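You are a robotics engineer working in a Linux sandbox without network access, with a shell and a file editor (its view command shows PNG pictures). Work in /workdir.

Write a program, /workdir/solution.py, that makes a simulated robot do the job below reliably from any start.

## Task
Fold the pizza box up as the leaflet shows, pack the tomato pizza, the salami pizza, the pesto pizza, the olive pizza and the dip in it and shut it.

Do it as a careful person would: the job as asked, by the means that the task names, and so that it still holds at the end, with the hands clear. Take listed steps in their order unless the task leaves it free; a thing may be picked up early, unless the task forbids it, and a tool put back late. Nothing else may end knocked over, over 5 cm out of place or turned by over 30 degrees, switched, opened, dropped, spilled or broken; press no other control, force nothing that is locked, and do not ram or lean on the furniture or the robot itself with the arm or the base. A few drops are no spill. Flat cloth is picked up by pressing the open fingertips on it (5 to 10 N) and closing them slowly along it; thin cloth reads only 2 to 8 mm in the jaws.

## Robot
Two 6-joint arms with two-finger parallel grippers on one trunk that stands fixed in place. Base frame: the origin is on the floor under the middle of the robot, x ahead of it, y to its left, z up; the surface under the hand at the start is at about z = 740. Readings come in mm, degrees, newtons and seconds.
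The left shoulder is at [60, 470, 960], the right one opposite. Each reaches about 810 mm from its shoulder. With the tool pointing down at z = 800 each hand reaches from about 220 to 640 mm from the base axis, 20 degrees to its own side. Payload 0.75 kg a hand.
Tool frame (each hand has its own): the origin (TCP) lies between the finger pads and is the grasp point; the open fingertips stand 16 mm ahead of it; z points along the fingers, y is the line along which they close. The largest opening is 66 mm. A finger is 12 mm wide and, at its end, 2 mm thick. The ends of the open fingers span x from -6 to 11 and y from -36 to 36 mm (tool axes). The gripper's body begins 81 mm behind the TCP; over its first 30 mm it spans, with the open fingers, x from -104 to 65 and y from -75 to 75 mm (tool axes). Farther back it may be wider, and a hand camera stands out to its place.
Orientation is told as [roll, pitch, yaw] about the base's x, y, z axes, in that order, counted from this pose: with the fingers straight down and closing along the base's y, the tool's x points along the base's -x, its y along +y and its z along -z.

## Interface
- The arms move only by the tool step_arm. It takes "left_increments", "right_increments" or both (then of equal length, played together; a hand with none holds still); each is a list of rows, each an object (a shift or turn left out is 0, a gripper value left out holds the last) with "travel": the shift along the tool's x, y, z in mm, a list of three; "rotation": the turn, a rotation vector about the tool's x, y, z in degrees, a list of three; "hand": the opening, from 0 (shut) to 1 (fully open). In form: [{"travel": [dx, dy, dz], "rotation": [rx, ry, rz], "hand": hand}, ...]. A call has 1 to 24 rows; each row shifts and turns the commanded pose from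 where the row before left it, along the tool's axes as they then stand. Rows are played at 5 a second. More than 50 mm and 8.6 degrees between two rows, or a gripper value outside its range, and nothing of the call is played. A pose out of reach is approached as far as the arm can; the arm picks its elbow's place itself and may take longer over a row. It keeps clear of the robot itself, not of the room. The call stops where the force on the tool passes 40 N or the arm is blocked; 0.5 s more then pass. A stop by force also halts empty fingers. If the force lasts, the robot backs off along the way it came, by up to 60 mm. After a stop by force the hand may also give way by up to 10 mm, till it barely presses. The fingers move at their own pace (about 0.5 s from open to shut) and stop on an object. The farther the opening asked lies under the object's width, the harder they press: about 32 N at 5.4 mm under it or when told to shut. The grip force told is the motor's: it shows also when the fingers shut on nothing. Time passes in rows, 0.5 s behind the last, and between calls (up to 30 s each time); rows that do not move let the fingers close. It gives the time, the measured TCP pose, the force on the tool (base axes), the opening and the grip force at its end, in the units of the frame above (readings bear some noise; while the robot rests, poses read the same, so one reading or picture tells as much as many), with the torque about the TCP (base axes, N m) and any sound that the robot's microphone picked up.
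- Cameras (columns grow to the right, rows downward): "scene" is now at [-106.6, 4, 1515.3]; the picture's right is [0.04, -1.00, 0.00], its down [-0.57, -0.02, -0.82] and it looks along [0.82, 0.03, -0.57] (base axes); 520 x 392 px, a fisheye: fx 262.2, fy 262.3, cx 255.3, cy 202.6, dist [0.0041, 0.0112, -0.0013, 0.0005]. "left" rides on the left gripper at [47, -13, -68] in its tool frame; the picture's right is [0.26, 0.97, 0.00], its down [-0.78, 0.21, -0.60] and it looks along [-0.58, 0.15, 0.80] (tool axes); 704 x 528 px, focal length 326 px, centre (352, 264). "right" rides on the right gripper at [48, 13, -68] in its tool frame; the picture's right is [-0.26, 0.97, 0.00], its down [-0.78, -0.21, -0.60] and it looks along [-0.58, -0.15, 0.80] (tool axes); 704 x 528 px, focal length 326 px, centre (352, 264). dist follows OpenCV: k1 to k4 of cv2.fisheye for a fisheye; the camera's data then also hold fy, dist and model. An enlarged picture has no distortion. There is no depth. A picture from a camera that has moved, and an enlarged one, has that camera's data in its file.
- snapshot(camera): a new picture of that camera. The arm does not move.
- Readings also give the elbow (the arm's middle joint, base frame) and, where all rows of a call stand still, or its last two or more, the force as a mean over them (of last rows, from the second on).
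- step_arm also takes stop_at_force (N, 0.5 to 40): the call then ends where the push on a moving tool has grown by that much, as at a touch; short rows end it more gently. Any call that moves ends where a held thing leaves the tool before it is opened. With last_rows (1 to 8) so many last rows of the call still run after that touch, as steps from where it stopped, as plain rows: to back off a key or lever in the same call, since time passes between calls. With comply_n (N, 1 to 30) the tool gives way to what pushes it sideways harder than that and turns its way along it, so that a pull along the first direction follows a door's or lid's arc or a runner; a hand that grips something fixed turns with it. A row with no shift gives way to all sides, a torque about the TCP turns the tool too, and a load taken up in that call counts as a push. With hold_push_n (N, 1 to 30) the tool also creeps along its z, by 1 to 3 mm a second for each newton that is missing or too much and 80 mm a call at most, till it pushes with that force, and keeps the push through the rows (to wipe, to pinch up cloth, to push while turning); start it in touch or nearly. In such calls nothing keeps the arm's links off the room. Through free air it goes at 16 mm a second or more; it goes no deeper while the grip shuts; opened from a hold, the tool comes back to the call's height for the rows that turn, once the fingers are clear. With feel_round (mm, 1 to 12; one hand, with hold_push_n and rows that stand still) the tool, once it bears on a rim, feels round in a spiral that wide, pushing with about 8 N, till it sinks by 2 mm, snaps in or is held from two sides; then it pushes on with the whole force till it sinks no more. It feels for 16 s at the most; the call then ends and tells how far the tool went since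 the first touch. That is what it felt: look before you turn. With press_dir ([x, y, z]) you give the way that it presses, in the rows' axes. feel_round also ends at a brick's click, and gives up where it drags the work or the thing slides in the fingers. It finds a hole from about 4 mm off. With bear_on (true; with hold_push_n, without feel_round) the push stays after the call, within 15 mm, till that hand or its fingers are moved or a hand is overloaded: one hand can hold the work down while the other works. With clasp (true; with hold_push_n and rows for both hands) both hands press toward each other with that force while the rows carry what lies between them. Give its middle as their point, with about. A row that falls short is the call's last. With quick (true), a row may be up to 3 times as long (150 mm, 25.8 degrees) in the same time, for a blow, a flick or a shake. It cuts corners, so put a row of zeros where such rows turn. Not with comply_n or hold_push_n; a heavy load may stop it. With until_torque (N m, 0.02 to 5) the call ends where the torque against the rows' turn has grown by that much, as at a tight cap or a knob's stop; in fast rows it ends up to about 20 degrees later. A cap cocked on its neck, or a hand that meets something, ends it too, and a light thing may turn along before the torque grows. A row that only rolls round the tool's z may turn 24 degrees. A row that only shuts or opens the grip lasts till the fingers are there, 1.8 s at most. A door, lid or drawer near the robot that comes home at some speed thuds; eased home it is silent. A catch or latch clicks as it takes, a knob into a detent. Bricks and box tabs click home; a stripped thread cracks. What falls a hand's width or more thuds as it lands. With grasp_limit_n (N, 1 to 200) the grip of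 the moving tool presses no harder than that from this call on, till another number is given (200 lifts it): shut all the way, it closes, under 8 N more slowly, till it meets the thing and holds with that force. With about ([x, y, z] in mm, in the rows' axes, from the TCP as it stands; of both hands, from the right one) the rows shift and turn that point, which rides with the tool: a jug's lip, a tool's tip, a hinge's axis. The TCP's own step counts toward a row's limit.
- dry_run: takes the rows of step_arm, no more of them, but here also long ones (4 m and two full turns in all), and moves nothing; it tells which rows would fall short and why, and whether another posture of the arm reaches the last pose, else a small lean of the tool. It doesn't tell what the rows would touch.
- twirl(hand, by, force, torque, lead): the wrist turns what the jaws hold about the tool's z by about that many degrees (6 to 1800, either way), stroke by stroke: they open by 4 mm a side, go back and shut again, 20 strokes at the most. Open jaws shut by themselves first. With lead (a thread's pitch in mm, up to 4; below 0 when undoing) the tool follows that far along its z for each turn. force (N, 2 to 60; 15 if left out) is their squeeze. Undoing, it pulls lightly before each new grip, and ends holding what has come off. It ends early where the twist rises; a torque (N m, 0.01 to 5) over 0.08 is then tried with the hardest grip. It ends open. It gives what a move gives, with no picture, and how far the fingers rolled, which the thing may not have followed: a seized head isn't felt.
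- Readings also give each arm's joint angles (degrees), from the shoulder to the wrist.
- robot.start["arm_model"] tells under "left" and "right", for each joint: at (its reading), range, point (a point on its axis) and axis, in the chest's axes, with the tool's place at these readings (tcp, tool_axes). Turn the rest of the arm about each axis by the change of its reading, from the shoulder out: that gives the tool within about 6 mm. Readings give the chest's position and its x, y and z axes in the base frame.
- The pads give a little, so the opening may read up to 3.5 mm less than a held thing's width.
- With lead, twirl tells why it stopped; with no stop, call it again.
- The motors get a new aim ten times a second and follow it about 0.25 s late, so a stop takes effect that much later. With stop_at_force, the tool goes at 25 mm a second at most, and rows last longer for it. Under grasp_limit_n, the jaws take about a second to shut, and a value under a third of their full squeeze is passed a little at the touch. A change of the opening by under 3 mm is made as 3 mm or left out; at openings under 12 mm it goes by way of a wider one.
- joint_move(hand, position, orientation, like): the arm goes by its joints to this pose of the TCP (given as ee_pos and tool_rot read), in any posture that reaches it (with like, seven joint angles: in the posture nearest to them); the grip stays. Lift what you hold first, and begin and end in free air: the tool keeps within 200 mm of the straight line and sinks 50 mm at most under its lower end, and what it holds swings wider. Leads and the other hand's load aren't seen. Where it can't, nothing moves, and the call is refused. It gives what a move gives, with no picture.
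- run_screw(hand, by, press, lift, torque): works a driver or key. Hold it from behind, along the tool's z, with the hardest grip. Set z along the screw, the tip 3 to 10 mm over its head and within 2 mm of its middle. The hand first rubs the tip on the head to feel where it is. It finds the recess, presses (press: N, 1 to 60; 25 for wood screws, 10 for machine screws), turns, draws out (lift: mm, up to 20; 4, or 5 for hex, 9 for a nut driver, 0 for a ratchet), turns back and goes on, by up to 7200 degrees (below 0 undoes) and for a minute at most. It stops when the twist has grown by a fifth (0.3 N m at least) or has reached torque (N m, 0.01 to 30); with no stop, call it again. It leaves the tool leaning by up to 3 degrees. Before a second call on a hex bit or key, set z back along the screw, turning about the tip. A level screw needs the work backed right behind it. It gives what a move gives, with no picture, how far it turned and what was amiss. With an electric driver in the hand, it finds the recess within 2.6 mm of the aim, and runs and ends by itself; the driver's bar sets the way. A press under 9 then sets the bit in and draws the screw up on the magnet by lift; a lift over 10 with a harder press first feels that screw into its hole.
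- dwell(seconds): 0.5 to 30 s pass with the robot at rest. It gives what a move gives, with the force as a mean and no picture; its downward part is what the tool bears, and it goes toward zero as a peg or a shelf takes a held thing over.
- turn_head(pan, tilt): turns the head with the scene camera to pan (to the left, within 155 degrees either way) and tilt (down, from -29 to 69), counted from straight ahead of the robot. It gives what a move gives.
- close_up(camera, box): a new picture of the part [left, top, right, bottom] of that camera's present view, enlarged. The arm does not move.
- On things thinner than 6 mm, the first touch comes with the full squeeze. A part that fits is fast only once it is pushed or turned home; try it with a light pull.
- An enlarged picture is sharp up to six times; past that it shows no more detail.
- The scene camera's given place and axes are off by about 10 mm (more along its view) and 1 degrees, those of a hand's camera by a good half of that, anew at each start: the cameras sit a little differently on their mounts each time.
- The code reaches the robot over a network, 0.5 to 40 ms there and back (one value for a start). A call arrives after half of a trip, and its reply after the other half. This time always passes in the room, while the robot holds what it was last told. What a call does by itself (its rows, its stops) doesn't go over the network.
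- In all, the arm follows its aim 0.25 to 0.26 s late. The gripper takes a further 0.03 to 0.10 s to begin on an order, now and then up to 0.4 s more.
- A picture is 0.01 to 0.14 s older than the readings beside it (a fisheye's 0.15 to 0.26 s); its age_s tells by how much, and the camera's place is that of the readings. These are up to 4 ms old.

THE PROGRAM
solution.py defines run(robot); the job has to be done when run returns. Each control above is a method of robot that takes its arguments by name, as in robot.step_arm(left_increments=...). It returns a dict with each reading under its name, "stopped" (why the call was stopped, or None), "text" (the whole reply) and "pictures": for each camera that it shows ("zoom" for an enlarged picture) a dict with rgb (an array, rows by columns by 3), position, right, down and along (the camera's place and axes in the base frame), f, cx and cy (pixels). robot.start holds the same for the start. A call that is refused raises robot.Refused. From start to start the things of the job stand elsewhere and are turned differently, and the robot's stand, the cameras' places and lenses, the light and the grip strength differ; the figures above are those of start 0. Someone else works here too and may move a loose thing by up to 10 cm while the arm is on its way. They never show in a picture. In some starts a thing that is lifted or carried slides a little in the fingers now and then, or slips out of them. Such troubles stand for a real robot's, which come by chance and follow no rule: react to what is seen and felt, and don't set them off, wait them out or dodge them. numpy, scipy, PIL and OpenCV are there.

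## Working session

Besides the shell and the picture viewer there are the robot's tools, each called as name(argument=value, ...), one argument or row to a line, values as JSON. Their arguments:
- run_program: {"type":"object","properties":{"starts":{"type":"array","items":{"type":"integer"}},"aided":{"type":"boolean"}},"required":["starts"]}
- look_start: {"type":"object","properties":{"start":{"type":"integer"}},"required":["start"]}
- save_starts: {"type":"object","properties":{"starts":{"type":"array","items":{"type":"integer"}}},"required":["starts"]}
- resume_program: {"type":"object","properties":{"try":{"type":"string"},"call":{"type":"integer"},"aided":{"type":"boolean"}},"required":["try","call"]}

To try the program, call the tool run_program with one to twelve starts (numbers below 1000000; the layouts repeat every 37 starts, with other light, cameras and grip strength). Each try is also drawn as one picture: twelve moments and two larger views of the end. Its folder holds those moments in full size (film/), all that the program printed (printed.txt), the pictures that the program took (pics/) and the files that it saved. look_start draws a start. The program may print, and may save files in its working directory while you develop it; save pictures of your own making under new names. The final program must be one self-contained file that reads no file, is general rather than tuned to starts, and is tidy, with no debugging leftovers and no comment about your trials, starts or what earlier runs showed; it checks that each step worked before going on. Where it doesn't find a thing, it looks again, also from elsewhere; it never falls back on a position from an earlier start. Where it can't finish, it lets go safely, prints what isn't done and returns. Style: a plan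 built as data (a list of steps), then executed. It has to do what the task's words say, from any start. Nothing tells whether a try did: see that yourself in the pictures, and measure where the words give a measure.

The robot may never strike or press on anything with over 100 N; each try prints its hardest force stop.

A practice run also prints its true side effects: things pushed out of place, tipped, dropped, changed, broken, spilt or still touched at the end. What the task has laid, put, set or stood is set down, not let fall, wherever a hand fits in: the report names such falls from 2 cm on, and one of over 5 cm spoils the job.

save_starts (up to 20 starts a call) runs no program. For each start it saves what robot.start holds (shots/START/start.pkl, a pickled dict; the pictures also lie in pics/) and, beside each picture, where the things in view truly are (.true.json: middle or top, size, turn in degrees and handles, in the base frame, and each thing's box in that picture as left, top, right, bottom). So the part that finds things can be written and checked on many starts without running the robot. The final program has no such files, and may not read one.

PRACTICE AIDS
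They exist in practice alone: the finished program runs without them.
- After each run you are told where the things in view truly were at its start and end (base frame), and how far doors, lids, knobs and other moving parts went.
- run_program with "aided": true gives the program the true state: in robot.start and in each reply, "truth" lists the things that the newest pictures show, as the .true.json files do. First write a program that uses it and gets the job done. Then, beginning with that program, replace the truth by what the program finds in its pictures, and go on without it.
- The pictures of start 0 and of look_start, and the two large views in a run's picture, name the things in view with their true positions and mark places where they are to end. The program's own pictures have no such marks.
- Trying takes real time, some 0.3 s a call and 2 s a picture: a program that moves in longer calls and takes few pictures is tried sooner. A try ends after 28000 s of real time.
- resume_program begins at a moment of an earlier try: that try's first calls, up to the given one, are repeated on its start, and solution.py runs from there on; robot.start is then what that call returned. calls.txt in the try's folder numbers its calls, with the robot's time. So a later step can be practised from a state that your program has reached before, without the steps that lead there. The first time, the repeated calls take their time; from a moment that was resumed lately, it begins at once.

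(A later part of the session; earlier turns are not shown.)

```bash
cd /workdir; cat src/d_cell.py; cat dev/footer.py
```

```text
from b_servo import *
from c_vision import *


# ---------------------------------------------------------------------------- the work place

PARKED = {hand: pose(DOWN, [260, -400 * s, 980]) for hand, s in SIDE.items()}
WATCHING = {'left': pose(rz(-90) @ DOWN, [330, 330, 1000]), 'right': pose(rz(90) @ DOWN, [330, -310, 920])}
HEAD_POSES = [(0, 50), (20, 45), (-20, 45)]
DECK_X, DECK_Z = 174.0, 836.0  # the hands must keep beyond or above this edge of the robot's stand
CLUTTER_Y, CLUTTER_Z = -385.0, 845.0  # the like for other people's things on the right of the table
BOARD = TABLE + 10
# Looks at the flat blank that tell an arm's errors: the point (u, v), the tool's tilt about x and y, its yaw and the distance.
SURVEY = {
    'left': [(60, 100, 0, 0, 90, 170), (0, 280, -45, 0, -45, 260), (60, 100, 30, -30, -90, 260), (60, 0, -45, 0, 90, 260),
             (-60, 200, 0, 45, -90, 260), (60, 280, 0, -30, -90, 210), (60, 100, -30, 30, -135, 260), (0, 200, 30, 0, 0, 210),
             (60, 200, 0, -45, 180, 210), (60, 280, -30, 30, -135, 260)],
    'right': [(60, 0, 0, 0, 180, 260), (60, -150, 45, 0, -135, 210), (60, -80, -30, -30, 90, 260), (-60, -80, 0, 45, 90, 260),
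              (60, 100, 20, -20, 45, 260), (0, -80, -30, -30, 180, 210), (0, 0, 45, 0, 45, 260), (60, 0, 30, 30, -45, 210),
              (60, -150, 0, -45, 180, 210), (60, -80, 45, 0, 180, 260)]}
USUAL_PLACE = on_table(325, -50, 0)
LOAD_BALLS = [(x, y, 10) for x in (-22, 0, 22) for y in (-16, 16)]


def hand_balls(hand, T, width):
    """Balls that stand for the fingers, the gripper and the forearm: their middles and radii."""
    finger = [(2.5, 1.5, 13, 3.5), (2.5, 4, 4, 6.5), (2, 7.5, -10, 10), (1, 12, -30, 15), (0, 15, -58, 21)]
    balls = [(x, s * (y + width / 2), z, r) for x, y, z, r in finger for s in (1, -1)]
    balls += [(0, y, -88, 23) for y in (-58, -20, 20, 58)] + [(52, 14 * SIDE[hand], -82, 18), (-92, 0, -118, 30), (-52, 0, -108, 25)]
    balls = np.array(balls + [(0, 0, z, 38) for z in (-125, -165, -205)], float)
    middles, q = apply(T, balls[:, :3]), inverse(hand, T)
    if q is None:
        return middles, balls[:, 3]
    elbow, wrist = chain(hand, q)[1][2:4]
    return np.vstack([middles, np.linspace(wrist, elbow, 7)]), np.append(balls[:, 3], [40] * 7)


def hands_apart(hand, T, width, other_pose, other_width):
    """How far the two hands and forearms keep from each other."""
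    (middles, radii), (others, their_radii) = hand_balls(hand, T, width), hand_balls(OTHER[hand], other_pose, other_width)
    return (norm(middles[:, None] - others, axis=2) - their_radii - radii[:, None]).min()


def off_deck(points):
    return outside(points[:, 0] - DECK_X, points[:, 2] - DECK_Z)


class Cell(Body):
    """The robot with what it knows of its own errors, the box, the board and the food."""

    def __init__(self, robot):
        super().__init__(robot)
        self.box, self.board, self.food = Box(USUAL_PLACE), None, {}
        self.head, self.head_mount, self.scene, self.notes = None, np.eye(4), None, {}
        self.felt = ()  # the creases whose angles the fingers have just felt

    # ------------------------------------------------------------------------ moving about

    def in_box(self, frame):
        return abs(apply(inv(self.box.frame), frame[:3, 3])[:2]).max() < 88

    def slid_to(self, goal):
        """Notes that the box has been slid, and what is in it."""
        move = goal @ inv(self.box.frame)
        self.food = {name: move @ frame if self.in_box(frame) else frame for name, frame in self.food.items()}
        self.box = Box(goal, self.box.angles)

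    def free_space(self, points, food=None):
        """How far each point is from the things on the right of the table, the board, and the food as given or anywhere on it."""
        x, y, z = points.T
        gaps = [outside(y - CLUTTER_Y, z - CLUTTER_Z)]
        if self.board:
            edge, slope, right_end, left_end = self.board
            before, beside = edge + slope * y - x, np.maximum(right_end - y, y - left_end)
            gaps.append(outside(before, beside, z - BOARD))
            gaps += [FOOD[name].distance(frame, points) for name, frame in food.items()] if food else [outside(before + 4, beside, z - BOARD - 28)]
        return np.min(gaps, axis=0)

    def clearance(self, hand, T, width):
        """How far the hand and forearm keep from the box, the table, the other hand and all else."""
        middles, radii = hand_balls(hand, T, width)
        other, load = self.arms[OTHER[hand]], self.arms[hand].load
        if load is not None:
            middles, radii = np.vstack([middles, apply(T @ load, LOAD_BALLS)]), np.append(radii, [12] * len(LOAD_BALLS))
        others, their_radii = hand_balls(other.hand, other.tool(), other.width)
        apart = (norm(middles[:, None] - others, axis=2) - their_radii).min(1) - 10
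        gaps = [self.box.distance(middles), middles[:, 2] - TABLE, self.free_space(middles, self.food), off_deck(middles), apart]
        return (np.min(gaps, axis=0) - radii).min()

    def ease(self, hand, poses, width):
        """How much is to spare in these poses, of the arm's range and of the space around the box."""
        told = [self.arms[hand].as_read(T) for T in poses]
        spare = [margin(hand, told) - 2]
        for T, command in zip(poses, told):
            middles, radii = hand_balls(hand, T, width)
            pushing = apply(shift(-4, 0, -30) @ command @ inv(T), middles)
            spare.append((np.minimum(self.free_space(middles), off_deck(pushing)) - radii).min())
        return min(spare)

    def route(self, hand, T, height):
        """Poses that lead to T at no less than this height, with the wrist turning by its joints on the way across."""
        arm = self.arms[hand]
        A, B = (up(P, max(height - P[2, 3], 0)) for P in (arm.goal, T))
        a, b = inverse(hand, inv(arm.base) @ A, arm.aimed), inverse(hand, inv(arm.base) @ B)
        if a is None or b is None:
            return None
        n = int(max(norm(B[:3, 3] - A[:3, 3]) / 35, abs(b - a).max() / 8)) + 1
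        across = [pose((arm.base @ forward(hand, a + t * (b - a)))[:3, :3], A[:3, 3] + t * (B[:3, 3] - A[:3, 3]))
                  for t in np.arange(1, n + 1) / n]
        poses = [row.pose for row in line(arm.goal, [A])] + across + [row.pose for row in line(B, [T])]
        return poses if all(inverse(hand, inv(arm.base) @ P) is not None for P in poses) else None

    def travel(self, hand, T, width=None, **options):
        """To T by the lowest route that keeps clear of things."""
        arm, best = self.arms[hand], (-np.inf, None)
        opening = arm.width if width is None else width
        wanted = min(15, self.clearance(hand, arm.goal, opening) - 1, self.clearance(hand, T, opening) - 1)
        for height in (0, 835, 870, 910, 960, 1010):
            poses = self.route(hand, T, height)
            if poses:
                best = max(best, (min(self.clearance(hand, P, opening) for P in poses), poses), key=lambda option: option[0])
            if best[0] >= wanted:
                break
        if best[1] is None:
            raise Trouble(f'the {hand} hand has no way there')
        self.play({hand: [Row(P, width, ZERO) for P in best[1]]}, **options)

    def withdraw(self, *hands, to=WATCHING):
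        """The hands go where they hide little and their cameras face the box."""
        for hand in hands:
            if not np.allclose(self.arms[hand].goal, to[hand]) or self.arms[hand].width < OPEN - 2:
                self.travel(hand, to[hand])
                self.play({hand: [Row(to[hand], OPEN)]}, squeeze=200)
            if not self.arms[hand].known:
                self.regain_track(hand)
                self.move(hand, [to[hand]])

    def back_out(self, hand):
        """Unless it is shut, the hand opens wide, away from its lower finger, and backs out the way that is most clear.

        A fingertip that lies slantwise on the card is first stood up a little, lest it take the card along.
        """
        arm = self.arms[hand]
        T, widths = arm.tool(), span(arm.width, OPEN if arm.width > 1 else 0, 8)
        upper = np.clip(2 * T[2, 1], -1, 1)
        tip = apply(T, TIP - [0, upper * arm.width / 2, 0])
        poses, push = [T @ shift(0, upper * (width - arm.width) / 2, 0) for width in widths], ZERO
        if tip[2] < TABLE + 8 and abs(T[2, 1]) > 0.5:
            poses, push = poses + [about(tip, np.cross(T[:3, 2], -EZ), angle) @ poses[-1] for angle in (5, 10)], -3 * EZ
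        opening, T = [Row(P, width, push) for P, width in zip(poses + poses[-1:], [None, *widths, None, None])], poses[-1]
        exits = [up(back(T, d), dz) for d, dz in ((60, 0), (45, 35), (0, 60))]
        exits = [P for P in exits if margin(hand, [arm.as_read(P)]) > -10] or exits[-1:]
        out = max(exits, key=lambda P: sum(min(self.clearance(hand, between(T, P, t), widths[-1]), 10) for t in (0.2, 0.5, 1)))
        self.play({hand: opening + line(T, [out], mm=15)}, squeeze=200)

    def recover(self):
        """After trouble both hands get clear and withdraw. One that holds the box down goes last."""
        for _ in range(4):
            with suppress(Trouble):
                for arm in sorted(self.arms.values(), key=lambda arm: -arm.width):
                    if self.clearance(arm.hand, arm.tool(), arm.width) < 25:
                        self.back_out(arm.hand)
                return self.withdraw(*SIDE)
        raise Trouble('the hands do not get clear')

    # ------------------------------------------------------------------------ looking

    def turn_head(self, pan, tilt):
        if self.head != (pan, tilt):
            self.call('turn_head', pan=pan, tilt=tilt)
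            self.wait(2.5)
            self.head, self.scene = (pan, tilt), self.call('snapshot', camera='scene')['pictures']['scene']

    def head_view(self, points, border=8):
        """A close-up of the part of the head's view that holds these points."""
        q = apply(inv(stated_camera(self.scene) @ self.head_mount), points)
        r = np.hypot(q[:, 0], q[:, 1])
        xy = [self.scene['cx'], self.scene['cy']] + self.scene['f'] * q[:, :2] * (np.arctan2(r, q[:, 2]) / (r + 1e-6))[:, None]
        part = np.clip([xy.min(0) - border, xy.max(0) + border], 0, [519, 391])
        picture = self.call('close_up', camera='scene', box=[int(x) for x in part.ravel()])['pictures']['zoom']
        return View(picture, stated_camera(picture) @ self.head_mount)

    def hand_view(self, hand):
        picture = self.call('snapshot', camera=hand)['pictures'][hand]
        return View(picture, self.arms[hand].tool() @ self.arms[hand].mount)

    def table_view(self):
        return self.head_view([[x, y, TABLE] for x in (200, 660) for y in (-430, 450)], border=0)

    def fit_box(self, views, watched, reach):
        """Fits the box near where it was. `watched` lists groups of creases, with their ranges, that may have turned."""
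        steady = ~carried_by(watched)
        box = search_place(views, self.box, reach, reach / 4, np.clip(reach / 5, 3, 10), steady)
        box = Fit(views, box, ON_TABLE, radii=(8, 5, 3) if reach > 30 else (4, 2.5), among=steady).box
        for i, group in enumerate(watched):
            group = {name: box.angles[name] + np.array([-20, 20]) if name in self.felt else limits for name, limits in group.items()}
            box = search_angles(views, box, group, carried_by([group]) & ~carried_by(watched[i + 1:]))
        creases = {name: 5 if any(name in group for group in watched) else 1 for name in CREASES if abs(box.angles[name]) > 3}
        return Fit(views, box, (0.01, 0.01, 1, 3, 3, 0.01), creases, radii=(3, 2, 1.5, 1.5))

    def look(self, watched=(), hands=()):
        """Measures the box anew; where it isn't found, with more cameras, farther about and with the head turned."""
        views = [self.head_view(self.box.edges())] + [self.hand_view(hand) for hand in hands]
        fit = self.fit_box(views, watched, 15)
        for head in HEAD_POSES:
            if fit.sound(70):
                break
            self.turn_head(*head)
            views = [self.table_view()] + [self.hand_view(hand) for hand in SIDE]
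            self.turn_head(*HEAD_POSES[0])
            fit = max([self.fit_box(views, watched, reach) for reach in (15, 130)], key=lambda f: f.matched.sum() - 3 * f.missing.sum())
        if fit.matched.sum() < 50:
            raise Trouble('the box is not to be seen')
        self.box = fit.box
        return fit

    def confirm(self, *hands):
        """A last look before a hand closes in. The box may have shifted a little, but not been moved away."""
        before = self.box.frame
        self.look(hands=hands)
        if norm(apply(self.box.frame, [[0, -150, 0], [0, 250, 0]]) - apply(before, [[0, -150, 0], [0, 250, 0]]), axis=1).max() > 14:
            raise Trouble('the box has been moved')

    # ------------------------------------------------------------------------ learning the robot's errors

    def sight_blank(self):
        """The blank as the head's stated pose has it."""
        for head in HEAD_POSES:
            self.turn_head(*head)
            view = self.table_view()
            rough = Fit([view], search_place([view], Box(USUAL_PLACE), 170, 42, 10), (0.01, 0.01, 10, 20, 20, 0.01), radii=(15, 10, 6, 4)).box
            if Fit([view], rough, (0.7, 0.7, 2, 30, 30, 15)).sound(90):
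                return rough
        raise Trouble('the flat blank is not to be seen')

    def survey_pose(self, hand, look):
        """The pose for one look of the survey, shifted toward the usual place as far as the arm needs."""
        u, v, tilt_x, tilt_y, yaw, distance = look
        R = rotation([tilt_x, tilt_y, 0]) @ rz(yaw) @ DOWN
        for share in (1, 0.75, 0.5, 0.25, 0):
            T = tool_at(R, apply(between(USUAL_PLACE, self.box.frame, share), [u, v, 0]),
                        apply(self.arms[hand].mount, [0, -0.25 * distance, distance]))
            if margin(hand, [T]) > 14 and 250 < T[0, 3] < 500 and T[1, 3] * SIDE[hand] < 300 and back(T, 130)[0, 3] > 190:
                break
        return T

    def survey(self, hand):
        """Pictures of the blank from many postures, each with the arm's reading."""
        arm, sightings = self.arms[hand], []
        poses = [self.survey_pose(hand, look) for look in SURVEY[hand]]
        while poses:
            self.travel(hand, poses.pop(int(np.argmin([abs(inverse(hand, T) - arm.aimed).max() for T in poses]))))
            sightings.append(Sighting(arm, self.call('snapshot', camera=hand)['pictures'][hand], self.box))
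        self.withdraw(hand, to=PARKED)
        return sightings

    def calibrate(self):
        """Learns the errors of both arms and all cameras from the flat blank, and where that lies."""
        for hand, arm in self.arms.items():
            self.regain_track(hand)
            arm.offsets, arm.base, self.head_mount = np.zeros(6), np.eye(4), np.eye(4)
            arm.mount = inv(arm.reading) @ stated_camera(self.call('snapshot', camera=hand)['pictures'][hand])
        self.withdraw(*SIDE, to=PARKED)
        self.box = self.sight_blank()
        sightings = self.survey('left') + self.survey('right')
        self.turn_head(*HEAD_POSES[0])
        edges = self.box.edges()
        views = [self.head_view(edges[part]) for part in (EDGE_POINTS[:, 1] < 100, EDGE_POINTS[:, 1] > 60)]
        seen = Fit(views, self.box, (0.7, 0.7, 2, 30, 30, 15), radii=(10, 6, 4, 3, 2, 1.5, 1.5))
        if not seen.sound(120):
            raise Trouble('the blank was moved during the survey')
        errors = solve_errors(sightings, self.box.frame)
        self.box = Box(on_table(*errors[:3]))
        for hand, arm in self.arms.items():
            arm.offsets, arm.base, askew = arm_errors(hand, errors)
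            arm.mount, arm.goal = arm.mount @ askew, arm.tool()
        self.head_mount = inv(views[0].camera) @ self.box.frame @ inv(seen.box.frame) @ views[0].camera
        self.board = find_board(self.table_view())


def arm_errors(hand, errors):
    """From the solved vector: the joints' offsets, the shoulder's misplacement and the hand camera's."""
    own, root = errors[3:].reshape(2, 18)[list(SIDE).index(hand)], shift(*shoulder(hand))
    return own[:6], root @ twist(own[6:12]) @ inv(root), twist(own[12:])


class Sighting:
    """One hand camera's picture of the flat blank, and where that lies as seen from the camera."""

    def __init__(self, arm, picture, box):
        self.hand, self.picture, self.q, self.mount = arm.hand, picture, arm.q, arm.mount
        view = View(picture, arm.tool() @ arm.mount)
        self.measure(view, search_place([view], box, 72, 10, 8), (3, 3, 5, 30, 30, 12), (20, 14, 10, 7, 5, 3, 2, 1.5, 1.5))

    def measure(self, view, box, loose, radii):
        fit = Fit([view], box, loose, radii=radii)
        self.seen, self.sound = inv(view.camera) @ fit.box.frame, fit.sound(60)
        tool = inv(self.mount @ self.seen)
        carry = np.kron(np.eye(2), tool[:3, :3])
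        carry[3:, :3] = np.radians(np.cross(tool[:3, 3], tool[:3, :3].T).T)
        play = carry @ np.diag([0.12] * 3 + [0.35] * 3) ** 2 @ carry.T
        self.weight = np.linalg.cholesky(inv(inv(fit.information + 1e-4 * np.eye(6)) + play)).T

    def camera(self, errors):
        offsets, base, askew = arm_errors(self.hand, errors)
        return base @ forward(self.hand, self.q + offsets) @ self.mount @ askew

    def misfit(self, errors):
        return self.weight @ twist_of(inv(self.camera(errors) @ self.seen) @ on_table(*errors[:3]))


def solve_errors(sightings, rough):
    """The blank's place and both arms' errors that agree best with all sightings."""
    doubt = np.tile([2] * 6 + [0.3] * 3 + [2] * 3 + [0.6] * 3 + [4, 4, 7], 2)

    def solve(start, loss):
        misfits = lambda x: np.concatenate([s.misfit(x) for s in sightings if s.sound] + [x[3:] / doubt])
        return least_squares(misfits, start, loss=loss, f_scale=2.5, max_nfev=15).x

    errors = solve(solve(np.r_[rough[:2, 3], yaw_of(rough), np.zeros(36)], 'soft_l1'), 'cauchy')
    for s in sightings:
        s.measure(View(s.picture, s.camera(errors)), Box(on_table(*errors[:3])), (1, 1, 1, 4, 4, 4), (5, 3, 2, 1.5, 1.5))
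    errors = solve(errors, 'cauchy')
    for hand in SIDE:
        if sum(s.sound and norm(s.misfit(errors)) < 5 for s in sightings if s.hand == hand) < 7:
            raise Trouble(f'the {hand} hand\'s pictures of the blank do not agree')
    return errors


def find_board(view):
    """The foot of the dark board's near edge: x at y = 0, its slope, and the y of both its ends."""
    corner, half = np.array([410, -450]), np.array([100, 430])
    green = view.colours(shift(*(corner + half), TABLE), level_grid(half, 1))[..., 1]
    dark = green[25:] < 0.52 * np.minimum(green[:-25], np.nanmedian(green[:60]))
    y = np.flatnonzero(dark.any(0))
    x, y = dark.argmax(0)[y] + 25 + corner[0], y + corner[1]
    lines = [(slope, np.histogram(x - slope * y, np.arange(430, 620, 3))) for slope in np.arange(-0.2, 0.2, 0.005)]
    slope, (counts, bins) = max(lines, key=lambda option: option[1][0].max())
    on = abs(x - slope * y - bins[counts.argmax()] - 1.5) < 3
    if on.sum() < 200:
        raise Trouble('the board is not to be seen')
    return (*np.polyfit(y[on], x[on], 1)[::-1], *np.percentile(y[on], [0.5, 99.5]))


# ======================= development only
import pickle as _pk, time as _time, traceback as _tb
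np.set_printoptions(precision=1, suppress=True, linewidth=220)
_D = dict(n=0, truth={}, log=None, t0=_time.time(), step=0)
_NAMES = {'far side': 'right side', 'near side': 'left side', 'far front ear': 'right front ear', 'near front ear': 'left front ear',
          'far back ear': 'right back ear', 'near back ear': 'left back ear', 'far wing': 'right lid wing', 'near wing': 'left lid wing', 'flap': 'lid flap'}
_ab = lambda n: n[0] + 'wg' if n.endswith('wing') else ''.join(w[0] for w in n.split()) if ' ' in n else n
def LOG(*a):
    print(_D['n'], *a, file=_D['log'], flush=True)
def _true(name):
    if name == 'back wall' and 'lid' in _D['truth'] and 'pizza box' in _D['truth']:
        b, l = _D['truth']['pizza box'], _D['truth']['lid']; p = rz(-b['yaw']) @ np.subtract(l['centre'], b['centre'])
        return atand(p[2], p[1] - 91.5) - atand(86.65 * sind(l['now']), 50 + 86.65 * cosd(l['now']))
    t = _D['truth'].get(_NAMES.get(name, name)); return t['now'] if t and 'now' in t else np.nan
def _state(all=False):
    out = []
    for n in CREASES:
        v = _true(n)
        if np.isfinite(v) and (abs(v - _D.setdefault('last', {}).get(n, 0)) > 0.8 or (all and abs(v) > 0.8)): out.append(f'{_ab(n)}={v:.0f}'); _D['last'][n] = v
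    b = _D['truth'].get('pizza box')
    if b:
        key = (*b['centre'], b['yaw'], b['tilt'])
        if key != _D.get('lastbox') or all: out.append('box' + ','.join(f'{x:.0f}' for x in key))
        _D['lastbox'] = key
    for n in ('tomato pizza', 'salami pizza', 'pesto pizza', 'olive pizza', 'dip'):
        b = _D['truth'].get(n)
        if b:
            key = (*b['centre'], b['yaw'], b['tilt'])
            if key != _D.get('last' + n, key): out.append(n[:3] + ','.join(f'{x:.0f}' for x in key))
            _D['last' + n] = key
    return ' '.join(out)
_call = Body.call
def _logged_call(self, name, **kw):
    _D['n'] += 1
    try: r = _call(self, name, **kw)
    except Trouble as t: LOG(name, 'REFUSED', str(t)[:200]); raise
    for t in r.get('truth') or []: _D['truth'][t['name'].replace('pizza box ', '')] = t
    if name in ('step_arm', 'dwell'):
        hands = [h for h in SIDE if h + '_increments' in kw]
        who = [f.name for f in _tb.extract_stack()[:-1] if f.name not in ('play', 'move', 'move_both', 'call', 'wait', '<lambda>')][-1]
        LOG(who, *[f"{h[0]}:e{self.arms[h].error()} F{self.arms[h].force.round()} w{self.arms[h].width} g{self.arms[h].squeeze}" for h in hands], _state(),
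            *[x[:160] for x in r['text'].split('\n') if x.startswith('heard')], (r['stopped'] or '')[:120])
    return r
Body.call = _logged_call
_look = Cell.look
def _logged_look(self, watched=(), hands=()):
    fit = _look(self, watched, hands); b = _D['truth'].get('pizza box'); B = self.box.frame
    d = f"d{B[:2, 3] - b['centre'][:2]} {yaw_of(B) - b['yaw']:.1f}" if b else ''
    names = [n for g in watched for n in g]
    LOG('LOOK', f'{B[:3, 3]} {yaw_of(B):.1f}', d, f'm{fit.matched.sum()}/{fit.missing.sum():.0f} rms{fit.rms:.2f}',
        *[f'{_ab(n)}={self.box.angles[n]:.1f}({_true(n):.0f})' for n in CREASES if n in names or abs(self.box.angles[n] - _true(n)) > 2.5])
    return fit
Cell.look = _logged_look
Cell.__getstate__ = lambda self: {k: v for k, v in self.__dict__.items() if k != 'robot'}
_attempt = attempt
def attempt(cell, step):
    i = [s.name for s in PLAN].index(step.name)
    arms = {h: a.__dict__ for h, a in cell.arms.items()}
    state = {k: v for k, v in cell.__dict__.items() if k not in ('robot', 'arms', 'box')}
    _pk.dump((i, _D['n'], {k: v for k, v in _D.items() if k != 'log'}, state, arms, cell.box.__dict__), open(f"ck_{_D['n']}.pkl", 'wb'))
    if step.name.startswith(STOP_AT or '#'): raise Trouble('stop here')
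    n0 = _D['n']; LOG('==== ATTEMPT', step.name, _state(True))
    _attempt(cell, step)
    names = [n for g in step.watch for n in g]
    LOG('==== RESULT', n0, step.name[:24], *[f'{_ab(n)}={cell.box.angles[n]:.0f}({_true(n):.0f})' for n in names], 'ok' if step.done(cell) else '', f"t{_time.time() - _D['t0']:.0f}")
def run(robot):
    _D['log'] = open('log.txt', 'w'); cell, first = Cell(robot), 0
    for t in robot.start.get('truth') or []: _D['truth'][t['name'].replace('pizza box ', '')] = t
    if RESUME:
        first, _, d, state, arms, box = _pk.load(open(RESUME, 'rb')); _D.update(d); cell.__dict__.update(state); cell.box.__dict__.update(box)
        for h in arms: cell.arms[h].__dict__.update(arms[h])
        _D['t0'] = _time.time()
    to_do = [s._replace(tries=min(s.tries, MAX_TRIES)) if s.name.startswith(("roll", "raise the back", "fold the flap", "shut", "pack")) else s for s in PLAN[first:]]
    try:
        HOOK(cell)
        while to_do and carry_out(cell, to_do[0]): to_do.pop(0)
    except Trouble as trouble: print(f'{to_do[0].name}: {trouble}')
    except Exception: print(_tb.format_exc()[-900:])
    LOG('END', _state(True))
    import resource; print('MB', resource.getrusage(0).ru_maxrss // 1024, 'calls', _D['n'], 'first not done:', to_do[0].name if to_do else None)
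def HOOK(cell): pass
```

```bash
cd /workdir; cat src/e_folding.py
```

```text
from d_cell import *


# ---------------------------------------------------------------------------- holding and moving the box

def touch_poses(cell, hand, spots, leans, frames, beside=()):
    """A map from a place of the box to a pose in which the shut fingers rest on flat card.

    It takes the first spot that has room, also for the other hand in the poses `beside` it.
    """
    def pose_at(spot, R, frame):
        return tool_at(R, apply(frame, [*spot, 3]), low_tip(R))

    def merit(at):
        T = at(cell.box.frame)
        gaps = [hands_apart(hand, T, 0, P, 2) - 10 for P in beside]
        return min(cell.clearance(hand, up(T, 12), 0), cell.ease(hand, list(map(at, frames)), 0), *gaps, 7)

    flat = [spot for spot in spots if cell.box.distance(apply(cell.box.frame, [[*spot, 1.5]]))[0] < 0]
    return max((partial(pose_at, spot, leaning(hand, lean, yaw)) for spot in flat for yaw in (0, 90, -90) for lean in leans), key=merit)


def landing(cell, hand, T, push):
    """Rows that bring the fingertips down on T and press."""
    return line(cell.arms[hand].goal, [up(T, 14)]) + [Row(up(T, 7)), Row(up(T, 2))] + [Row(T, None, -push * EZ)] * 2


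def pin(cell, hand, spots, lean, beside=()):
    """The shut fingers hold the box down."""
    at = touch_poses(cell, hand, spots, (lean, lean - 12, lean + 10), [cell.box.frame], beside)
    cell.travel(hand, up(at(cell.box.frame), 90), 0)
    cell.confirm()
    cell.play({hand: landing(cell, hand, at(cell.box.frame), 18)})


def unpin(cell, hand):
    T = cell.arms[hand].tool()
    cell.move(hand, [up(T, 8), up(T, 80)])


def drag(cell, goal):
    """Both hands press on the card with their fingertips, far apart, and slide it. The one that goes farther presses harder."""
    at = {}
    for hand, along in (('right', (-172, -118, -60, -20)), ('left', (210, 170))):
        at[hand] = touch_poses(cell, hand, [(u, v) for v in along for u in (0, 35, 65)], (15, 3), [cell.box.frame, goal])
        cell.travel(hand, up(at[hand](cell.box.frame), 70), 0)
    cell.confirm()
    start = cell.box.frame
    ways = {hand: at[hand](goal)[:3, 3] - at[hand](start)[:3, 3] for hand in at}
    longest = max(map(norm, ways.values())) + 1
    loads = {hand: 10 + 6 * norm(way) / longest for hand, way in ways.items()}
    cell.play({hand: landing(cell, hand, at[hand](start), loads[hand]) for hand in at})
    landed = {hand: shift(*cell.arms[hand].error()) for hand in at}
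    pushes = {hand: loads[hand] * (0.45 * way / max(norm(way), 6) - EZ) for hand, way in ways.items()}
    shares = span(0, 1, 12 / longest)[1:]
    for _ in range(2):
        cell.play({hand: [Row(landed[hand] @ at[hand](between(start, goal, t)), None, pushes[hand]) for t in shares] for hand in at})
        lags = {hand: np.clip(-cell.arms[hand].error(), -5, 5) * [1, 1, 0] for hand in at}
        if max(map(norm, lags.values())) < 2.5:
            break
        pushes, shares = {hand: pushes[hand] + lags[hand] for hand in at}, [1, 1]
    cell.slid_to(goal)
    cell.move_both({hand: [up(cell.arms[hand].tool(), dz) for dz in (6, 70)] for hand in at})


def slide_by_side(cell, goal):
    """The right hand takes a side wall and slides the box. The double front wall would work loose in a grip."""
    grips = [tool_at(leaning('right', 10, 90), [u, -30, 35]) for u in (-86.5, 86.5)]
    grip = max(grips, key=lambda grip: min(cell.ease('right', [frame @ grip for frame in (cell.box.frame, goal)], 24), 15))
    cell.travel('right', up(cell.box.frame @ grip, 60), 24)
    cell.confirm()
    start = cell.box.frame
    cell.move('right', [start @ grip], within=2)
    cell.play({'right': [Row(start @ grip, 0)]}, squeeze=22)
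    if not 1 < cell.arms['right'].width < 9:
        raise Trouble('the side wall is not in the fingers')
    shares = np.linspace(0, 1, steps_between(start, goal, 10, 2) + 1)[1:]
    cell.play({'right': [Row(between(start, goal, t) @ grip, 0, -EZ) for t in shares]}, squeeze=22, carrying=True)
    cell.slid_to(goal)
    cell.play({'right': [Row(goal @ grip, 20, ZERO)] * 2 + line(goal @ grip, [up(goal @ grip, 60)])}, squeeze=200)


# Where the box should lie for a step: the x, y and yaw liked best, how far from that y will do, and the poses needed there.
Place = namedtuple('Place', 'x y yaw leeway needs')


def room(cell, needs, frame):
    """How much the card and the hands have to spare once the box is slid to this frame."""
    move = frame @ inv(cell.box.frame)
    card = apply(move, cell.box.edges())
    spare = cell.free_space(card[card[:, 0] > 400]).min(initial=99) - 1
    if locked(cell):
        spare = min(spare, card[:, 0].min() - DECK_X - 10)
    return spare if spare < -8 else min([spare] + [cell.ease(hand, [move @ T for T in poses], width) for hand, poses, width in needs])


def roomy_frame(cell, place, needs):
    """The frame nearest to the place that leaves room enough, or else the most."""
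    offsets = product(range(-72, 41, 4), (0, -20, 20), (0, 3, -3, 6, -6, 9, 12, 15))
    best, goal = -np.inf, None
    for dx, dy, turn in sorted(offsets, key=lambda d: norm(np.multiply(d, [1, 0.7, 2]))):
        frame = on_table(place.x + dx, place.y + dy, place.yaw + turn)
        spare = room(cell, needs, frame)
        if spare > best + 0.5:
            best, goal = spare, frame
        if best > 8:
            break
    return goal


def put_in_place(cell, place):
    """Slides the box until the hands have room for the step."""
    for _ in range(3):
        needs, here = place.needs(cell), cell.box.frame
        near = abs(here[1, 3] - place.y) < place.leeway and -12 < yaw_of(here) - place.yaw < 18
        spare = room(cell, needs, here)
        if near and spare >= 0:
            return
        goal = roomy_frame(cell, place, needs)
        if (near and spare > room(cell, needs, goal) - 3) or steps_between(here, goal, 4, 2) == 1:
            return
        (slide_by_side if locked(cell) else drag)(cell, goal)
        cell.withdraw(*SIDE)
        cell.look(hands=SIDE)


# ---------------------------------------------------------------------------- folding card that lies on the table

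def rest_after(top):
    """The angle that a crease keeps after it has been folded this far."""
    return 0.65 * (top - 12)


def overbend(cell, name, first, goal, most=178):
    """How far to fold a crease: `first`, and on a later go as much farther as the last one fell short."""
    top = cell.notes[name] + (goal - cell.box.angles[name]) / 0.65 if name in cell.notes else first
    return float(np.clip(top, first, most))


# A crease as one hand works it: the creases that add up to its angle, its place (u, v) and outward direction on the box,
# the panel's length, the opening that pries it, which way the tool's y points, and the length of a narrow strip at its root.
Hinge = namedtuple('Hinge', 'creases hand u v heading length bite sense strip')
FAR_SIDE = Hinge(('far side',), 'right', 86.5, -30, 0, 50, 59, -1, 0)
NEAR_SIDE = Hinge(('near side',), 'right', -86.5, -70, 180, 50, 59, 1, 0)
INNER_WALL = Hinge(('wall top', 'inner wall'), 'right', 0, -141.8, -90, 54.6, 62, -1, 6.6)
FRONT_WALL = Hinge(('front wall',), 'right', 0, -91.7, -90, 0, 0, -1, 0)
FLAP = Hinge(('flap',), 'left', 0, 314.8, 90, 41.5, 54.5, 1, 0)
MOST_ROLL = 42  # a fingertip that is pressed on at a flatter slant can wedge itself in the card


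def angle_of(hinge, cell):
    return sum(cell.box.angles[name] for name in hinge.creases)


class Fold:
    """One hand astride a crease. One fingertip pins the card behind it, the other lifts the panel as the hand rolls over.

    Its frame lies on the table under the crease, with x pointing out along the flat panel.
    """

    def __init__(self, cell, hinge):
        self.cell, self.hinge, self.hand, self.arm = cell, hinge, hinge.hand, cell.arms[hinge.hand]
        self.angle, self.sunk = angle_of(hinge, cell), 0.0

    def frame(self):
        return self.cell.box.frame @ pose(rz(self.hinge.heading), [self.hinge.u, self.hinge.v, 0])

    def axes(self, roll, aside=0):
        return ry(-roll) @ rx(aside) @ axes(-EZ, self.hinge.sense * EX)

    def by_lifter(self, roll, width, x, z, aside=0):
        """The pose with the lifting fingertip x beyond the flat panel's edge and z over the table."""
        R = self.axes(roll, aside)
        return self.frame() @ tool_at(R, [self.hinge.length + x, 0, z], low_tip(R, self.hinge.sense * width / 2))

    def by_pin(self, behind, roll, width, z=3.5):
        """The pose with the pinning fingertip this far behind the crease."""
        R = self.axes(roll)
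        z += 1.5 * max(sind(roll), 0) + self.sunk
        return self.frame() @ tool_at(R, [-behind, 0, z], low_tip(R, -self.hinge.sense * width / 2))

    def push(self, inward, down):
        return self.frame()[:3, :3] @ [-inward, 0, -down]

    def play(self, rows, squeeze=None):
        self.cell.play({self.hand: rows}, squeeze)

    def outer_face(self, behind, angle, share=1.0):
        """A point of the panel's outer face, seen from the pinning fingertip."""
        strip = self.hinge.strip
        return [behind, -1.5] + strip * ray(angle / 2) + (share * self.hinge.length - strip) * ray(angle) + 1.5 * ray(angle - 90)

    def opening(self, behind, angle, roll):
        """The opening that holds the panel at this angle."""
        edge, normal = self.outer_face(behind, angle), ray(angle - 90)
        width = edge @ ray(roll) - 0.087 * (edge @ ray(roll + 90))
        if angle > roll + 60:
            width = max(width, edge @ normal / (ray(roll) @ normal))
        return min(width, OPEN)

    def feel_card(self, behind, roll):
        """The card's height is where the pinning fingertip has come to rest."""
        tip = TIP - [0, self.hinge.sense * self.arm.width / 2, 0]
        dz = apply(self.arm.tool(), tip)[2] - apply(self.by_pin(behind, roll, self.arm.width), tip)[2]
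        self.sunk += dz
        self.arm.aimed = self.arm.joints(up(self.arm.goal, dz))

    def bear_down(self, behind, roll):
        self.feel_card(behind, roll)
        self.play([Row(self.by_pin(behind, roll, self.arm.width), None, self.push(1, 23))])
        self.feel_card(behind, roll)

    def come_down(self, behind, roll, width):
        self.cell.travel(self.hand, self.by_pin(behind, roll, width, 70), width)
        self.cell.confirm(self.hand)
        self.cell.move(self.hand, [self.by_pin(behind, roll, width, 9)], within=1.5)
        self.play([Row(self.by_pin(behind, roll, width, 4)), Row(self.by_pin(behind, roll, width), None, self.push(0, 8))])

    def hold(self, seconds):
        """The longer a crease is held, the less it springs back."""
        self.play([Row(self.arm.goal)])
        self.cell.wait(seconds)

    def let_go(self, behind, roll, width):
        """The pinning finger eases off before the jaws open, and they are told late, for they are quicker than the arm."""
        path = [(roll, w) for w in span(width, OPEN, 8)] + [(r, OPEN) for r in span(roll, 20, 7)[1:]]
        jaws = [None, None] + [w for _, w in path[1:]]
        self.play([Row(self.by_pin(behind, r, w), jaw, self.push(0, 4)) for (r, w), jaw in zip(path, jaws)], squeeze=200)
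        self.cell.move(self.hand, [up(self.arm.tool(), 6), back(self.arm.tool(), 70)])

    def roll_edge(self, behind, rolls, per_call, least):
        """With the panel's cut edge pressed against the lifting finger, the hand rolls about the pinning fingertip."""
        for i in range(0, len(rolls), per_call):
            part = rolls[i:i + per_call]
            self.play([Row(self.by_pin(behind, r, self.arm.width), self.arm.width - 7, self.push(2, 23)) for r in part], squeeze=11)
            self.feel_card(behind, part[-1])
            if self.arm.width < least or (self.arm.squeeze < 2 and i > per_call):
                break
        else:
            self.hold(3)
        self.let_go(behind, part[-1], self.arm.width)

    def pry(self):
        """Gets a panel off the table: a fingertip is set on the table beside its edge and bites on it."""
        shut, wide = self.hinge.bite, min(self.hinge.bite + 7, OPEN)
        tilt, bite = -atand(5, wide), -atand(3, shut)
        self.cell.travel(self.hand, self.by_lifter(tilt, wide, 4, 45), wide)
        self.cell.confirm(self.hand)
        self.cell.move(self.hand, [self.by_lifter(tilt, wide, 4, 6)], mm=12, within=1.5)
        rows = [Row(self.by_lifter(tilt, wide, x, z), None, self.push(0, f)) for x, z, f in ((4, 2, 0), (4, 0.5, 1), (1.5, 0.5, 2), (-1.5, 0.5, 2))]
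        rows += [Row(self.by_lifter(tilt, w, -1.5, 0.5), w, self.push(1, 3)) for w in span(wide, shut, 3)[1:]]
        self.play(rows + [Row(self.by_lifter(bite, shut, -1.5, 0.5), None, self.push(1, f)) for f in (4, 8)], squeeze=11)
        T = inv(self.frame()) @ self.arm.tool()
        behind = -apply(T, low_tip(T, -self.hinge.sense * self.arm.width / 2))[0]
        self.bear_down(behind, bite)
        self.roll_edge(behind, [bite, -1, *range(2, 40, 3)], 2, self.hinge.length - 6)

    def lift_edge(self):
        """Takes a panel that already stands off the table farther up by its edge."""
        width = self.opening(8, self.angle, 0)
        self.come_down(8, 0, min(width + 8, OPEN))
        self.bear_down(8, 0)
        self.play([Row(self.by_pin(8, 0, w), w, self.push(1, 23)) for w in span(self.arm.width, width + 1, 4)[1:]], squeeze=11)
        self.feel_card(8, 0)
        self.roll_edge(8, list(span(0, MOST_ROLL, 4)), 3, 0.6 * self.hinge.length)

    def stroke(self, behind, roll_at, top, seconds):
        """The lifting finger pushes the panel's face over to `top`, while the hand rolls as `roll_at` tells."""
        path = [(roll_at(a), self.opening(behind, a, roll_at(a))) for a in span(self.angle - 3, top, 6)]
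        roll, width = path[0]
        self.come_down(behind, roll, min(width + 8, OPEN))
        self.feel_card(behind, roll)
        path = [(roll, w) for w in span(min(width + 8, OPEN), width, 8)[1:]] + path
        jaws = [None] + [w for _, w in path]
        rows = [(r, w, jaw) for (r, w), jaw in zip(path + path[-1:], jaws)]
        for i in range(0, len(rows), 4):
            self.play([Row(self.by_pin(behind, r, w), jaw, self.push(0, 20)) for r, w, jaw in rows[i:i + 4]], squeeze=200)
            self.feel_card(behind, rows[i:i + 4][-1][0])
        self.hold(seconds)
        self.let_go(behind, *path[-1])

    def sweep(self):
        """A stroke that keeps the fingertip at the panel's edge, for a panel that still leans far out."""
        height = max(self.outer_face(9, self.angle - 3)[1], 0)

        def roll_at(angle):
            edge = self.outer_face(9, angle)
            return min(atand(edge[1], edge[0]) - np.degrees(np.arcsin(min(height / norm(edge), 0.9))), MOST_ROLL)

        self.stroke(9, roll_at, min(self.angle + 76, 120), 4)

    def pressing_point(self):
        return min(46, 60 - self.outer_face(0, max(self.angle, 55))[0])

    def press(self, top):
        """A stroke that lays the standing panel far over the floor. At its end the hand rolls back, so that friction holds the card."""
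        def roll_at(angle):
            return min(0.9 * (angle - self.angle + 3), np.interp(angle, [132, 160], [MOST_ROLL, 29]))

        self.stroke(self.pressing_point(), roll_at, top, 7)


def lift_panel(hinge, cell):
    """One go at raising a panel from the table, in the way that suits its angle."""
    fold = Fold(cell, hinge)
    (fold.pry if fold.angle < 8 else fold.lift_edge if fold.angle < 41 else fold.sweep)()


def lifting_needs(hinge, cell):
    fold = Fold(cell, hinge)
    lowest = fold.by_lifter(-4.5, OPEN, 3, 0.5) if fold.angle < 8 else fold.by_pin(8, 0, OPEN)
    return [(hinge.hand, [lowest, fold.by_pin(9, 20, OPEN)], OPEN), (hinge.hand, [fold.by_pin(9, MOST_ROLL, 45)], 45)]


def square_side(hinge, cell):
    """A side that still leans far out leaves the pinning finger too short a lever for the whole way."""
    fold, name = Fold(cell, hinge), hinge.creases[0]
    if fold.angle < 73:
        return fold.press(138)
    top = overbend(cell, name, 158, 90, 168)
    fold.press(top)
    cell.notes[name] = top


def squaring_needs(hinge, cell):
    fold = Fold(cell, hinge)
    behind = fold.pressing_point()
    return [(hinge.hand, [fold.by_pin(behind, 0, OPEN), fold.by_pin(behind, 20, OPEN)], OPEN), (hinge.hand, [fold.by_pin(behind, MOST_ROLL, 20)], 20)]


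# ---------------------------------------------------------------------------- folding card that stands free

def bend(cell, hand, at, name, top, squeeze):
    """Takes a panel by its faces, turns it to `top` or till it is stopped, and goes back with it. at(angle) is the tool's pose."""
    def check_grip():
        if not 1 < arm.width < 9:
            raise Trouble(f'the {name} is not in the fingers')

    arm, now = cell.arms[hand], cell.box.angles[name]
    cell.travel(hand, back(at(now), 50), 24)
    cell.move(hand, [at(now)], within=1.5)
    cell.play({hand: [Row(at(now), 0)]}, squeeze)
    check_grip()
    try:
        cell.play({hand: [Row(at(a)) for a in span(now, top, 7)[1:]]}, squeeze)
    except Trouble:
        top = min(span(now, top, 3), key=lambda a: norm(twist_of(inv(at(a)) @ arm.tool())))
    rest = max(rest_after(top), now)
    cell.box = cell.box.folded({name: rest})
    check_grip()
    cell.wait(6)
    cell.play({hand: [Row(at(a)) for a in span(top, rest, 7)[1:]] + [Row(at(rest), 18)] * 3}, squeeze=200)
    cell.move(hand, [back(at(rest), 50)])
    cell.felt = [name]


def easiest(cell, hand, options, angles):
    """Of several maps from an angle to the tool's pose, the one that leaves the most to spare."""
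    return max(options, key=lambda at: min(cell.ease(hand, [back(at(angles[0]), 50), *map(at, angles)], 24), 12))


def ear_poses(cell, side, end):
    """The hand for an ear, and its poses as it holds the ear from above."""
    hand, name = 'right' if end == 'front' else 'left', f'{side} {end} ear'
    su, sv = 1 if side == 'far' else -1, -1 if end == 'front' else 1
    now, wall = cell.box.angles[name], cell.box.angles[side + ' side']

    def at(grip, angle):
        return cell.box.folded({name: angle, side + ' side': np.interp(angle, [now, now + 30], [wall, min(wall, 89)])}).panels()[name] @ grip

    grips = [tool_at(axes(-su * EX, face * EZ), [su * 122.5, sv * 130.3, 1.5]) for face in (1, -1)]
    return hand, easiest(cell, hand, [partial(at, grip) for grip in grips], span(now, 155, 30))


def ear_needs(side, end, cell):
    hand, at = ear_poses(cell, side, end)
    return [(hand, [at(a) for a in span(cell.box.angles[f'{side} {end} ear'], 155, 45)], 10)]


def fold_ear(side, end, cell):
    name = f'{side} {end} ear'
    hand, at = ear_poses(cell, side, end)
    top = overbend(cell, name, 152, 90.5, 165)
    spots = [(0, 60), (0, 80)] if end == 'front' else [(0, -30), (0, -50), (40, -40), (-40, -40)]
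    pin(cell, OTHER[hand], spots, 25, [at(angle) for angle in span(cell.box.angles[name], top, 30)])
    bend(cell, hand, at, name, top, 20)
    cell.notes[name] = top
    unpin(cell, OTHER[hand])


# ---------------------------------------------------------------------------- the double front wall

def inner_wall_point(front, bent, r):
    """The inner wall's outer face, r from its crease, in the frame of the front wall's crease.

    Of the angle by which it is bent, the stiff crease before the wall's top takes little, till the ears lever it over.
    """
    top = np.interp(bent, [18, 70, 150, 180], [0, 19, 25, 55])
    return [0, 1.5] + 50.1 * ray(front) + 6.6 * ray(front + top) + r * ray(front + bent) + 1.5 * ray(front + bent - 90)


def raising_needs(cell):
    fold = Fold(cell, FRONT_WALL)
    return [('right', [fold.by_lifter(-48, OPEN, 118, 15), fold.by_lifter(-48, OPEN, 30, 70)], OPEN)]


def raise_front_wall(cell):
    """A fingertip goes under the lifted inner wall and carries it up, and the front wall with it."""
    fold, bent = Fold(cell, FRONT_WALL), angle_of(INNER_WALL, cell) + 3
    at = partial(fold.by_lifter, -48, OPEN)
    pin(cell, 'left', [(0, 50)], 22)
    cell.travel('right', at(118, 70), OPEN)
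    cell.move('right', [at(118, 15), at(112, 5)], mm=12, within=1.5)
    cell.move('right', [at(86, 4)], mm=8)
    points = [inner_wall_point(a, bent, 22 + 6 * max(1 - a / 30, 0)) for a in span(0, 92, 6)]
    for i in range(0, len(points), 4):
        fold.play([Row(at(*p), None, fold.push(2, 0)) for p in points[i:i + 4]])
    cell.wait(3)
    cell.move('right', [at(30, 70), at(100, 40), at(125, 70)])
    cell.box = cell.box.folded({'front wall': 48})
    unpin(cell, 'left')


ROLLING = FRONT_WALL._replace(u=-42)
ON_RIDGE = tool_at(leaning('left', 62), [50, -87, 56.5], (2.5, 5.5, 8.5))


def astride(cell, inner, outer, aside=0):
    """The row that has one fingertip at `inner` and the other as near to `outer` as the hand's opening and tilt allow."""
    tilt = float(np.clip(atand(inner[1] - outer[1], max(outer[0] - inner[0], 1)), -2, 47))
    width = min((outer[0] - inner[0]) / cosd(tilt), OPEN)
    return Row(Fold(cell, ROLLING).by_lifter(-tilt, width, *(inner + width * ray(-tilt)), aside), width, ZERO)


def pushing_up(cell, front, bent):
    """The front wall is pushed up by the inner wall while that is nearly straight, and else by its own face."""
    if bent < 70:
        return astride(cell, inner_wall_point(front, bent + 4, 35), [np.interp(front, [34, 70, 90], [112, 72, 25]), 36])
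    outer = [0, 1.5] + 36 * ray(front) + 2 * ray(front - 90)
    return astride(cell, outer + OPEN * ray(133), outer)


def rolling(cell, bent):
    """One fingertip bears on the inner wall and the other backs the standing front wall."""
    outside = np.interp(bent, [27, 55, 90, 150], [25, 8, 3, 1.5])
    return astride(cell, inner_wall_point(90, bent, 32), [outside, 36], np.interp(bent, [120, 175], [0, 25]))


def rolling_needs(cell):
    rows = [pushing_up(cell, 35, 25)] + [rolling(cell, bent) for bent in (30, 90, 130, 180)]
    return [('right', [row.pose for row in rows], 40), ('left', [cell.box.frame @ ON_RIDGE], 0)]


def locked(cell):
    """Both tabs have clicked and the wall has stayed up."""
    return cell.clicks >= 2 and cell.box.angles['front wall'] > 84


def press_tabs(cell, clamp):
    """The left hand bears on the wall's top, while the right holds both walls together and strokes them downward."""
    ridge, way = cell.box.frame @ ON_RIDGE, cell.box.frame[:3, :3] @ [0, 0.12, -1]
    cell.travel('left', up(ridge, 25), 0)
    cell.move('left', [up(ridge, 7)], within=1.5)
    for push in (22, 26, 28, 28):
        cell.play({'left': [Row(ridge, None, 10 * way)] * 2})
        cell.play({'right': [Row(clamp, 0, -4 * EZ)] * 4}, squeeze=26)
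        cell.play({'right': [Row(clamp, 0, -6 * EZ)] * 2}, squeeze=8)
        cell.play({'left': [Row(ridge, None, push * way)] * 2})
        cell.play({'right': [Row(up(clamp, -dz), 0, -9 * EZ) for dz in span(2, 13, 1.5)]}, squeeze=8)
        cell.wait(2)
        if cell.clicks >= 2:
            break
        cell.play({'left': [Row(ridge, None, 10 * way)], 'right': [Row(up(clamp, -dz), 14, ZERO) for dz in (13, 13, 6, 0)]}, squeeze=200)
    cell.play({'left': [Row(ridge, None, 12 * way)]})


def lock_front_wall(cell):
    """Rolls the inner wall over the ears and presses its tabs into their slots. If they don't take, it is let up gently."""
    def roll(rows):
        for i in range(0, len(rows), 5):
            cell.play({'right': rows[i:i + 5]}, squeeze=15)

    front, bent = cell.box.angles['front wall'], angle_of(INNER_WALL, cell)
    if front < 84:
        cell.clicks = 0
    pin(cell, 'left', [(-30, 50)], 22)
    rows = [pushing_up(cell, angle, bent) for angle in span(min(front, 90) - 14, 90, 6)]
    rows += [rolling(cell, angle) for angle in span(min(bent + 4, 65), 180, 6)]
    clamp = rows[-1].pose
    cell.travel('right', back(rows[0].pose, 55), rows[0].width)
    cell.move('right', [rows[0].pose])
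    roll(rows[1:] + [Row(clamp, 0, -4 * EZ)] * 2)
    if cell.arms['right'].width > 22:
        raise Trouble('the inner wall has not gone down')
    cell.box = cell.box.folded({'front wall': 90, 'wall top': 83, 'inner wall': 97})
    unpin(cell, 'left')
    press_tabs(cell, clamp)
    if cell.clicks >= 2:
        cell.felt = INNER_WALL.creases
        cell.play({'right': [Row(up(clamp, -10), 26, ZERO)] * 3}, squeeze=200)
    else:
        roll([rolling(cell, angle) for angle in span(170, 90, 8)] + [pushing_up(cell, angle, 90) for angle in span(90, 35, 8)])
    cell.move('right', [back(cell.arms['right'].goal, 70)])
    unpin(cell, 'left')
```

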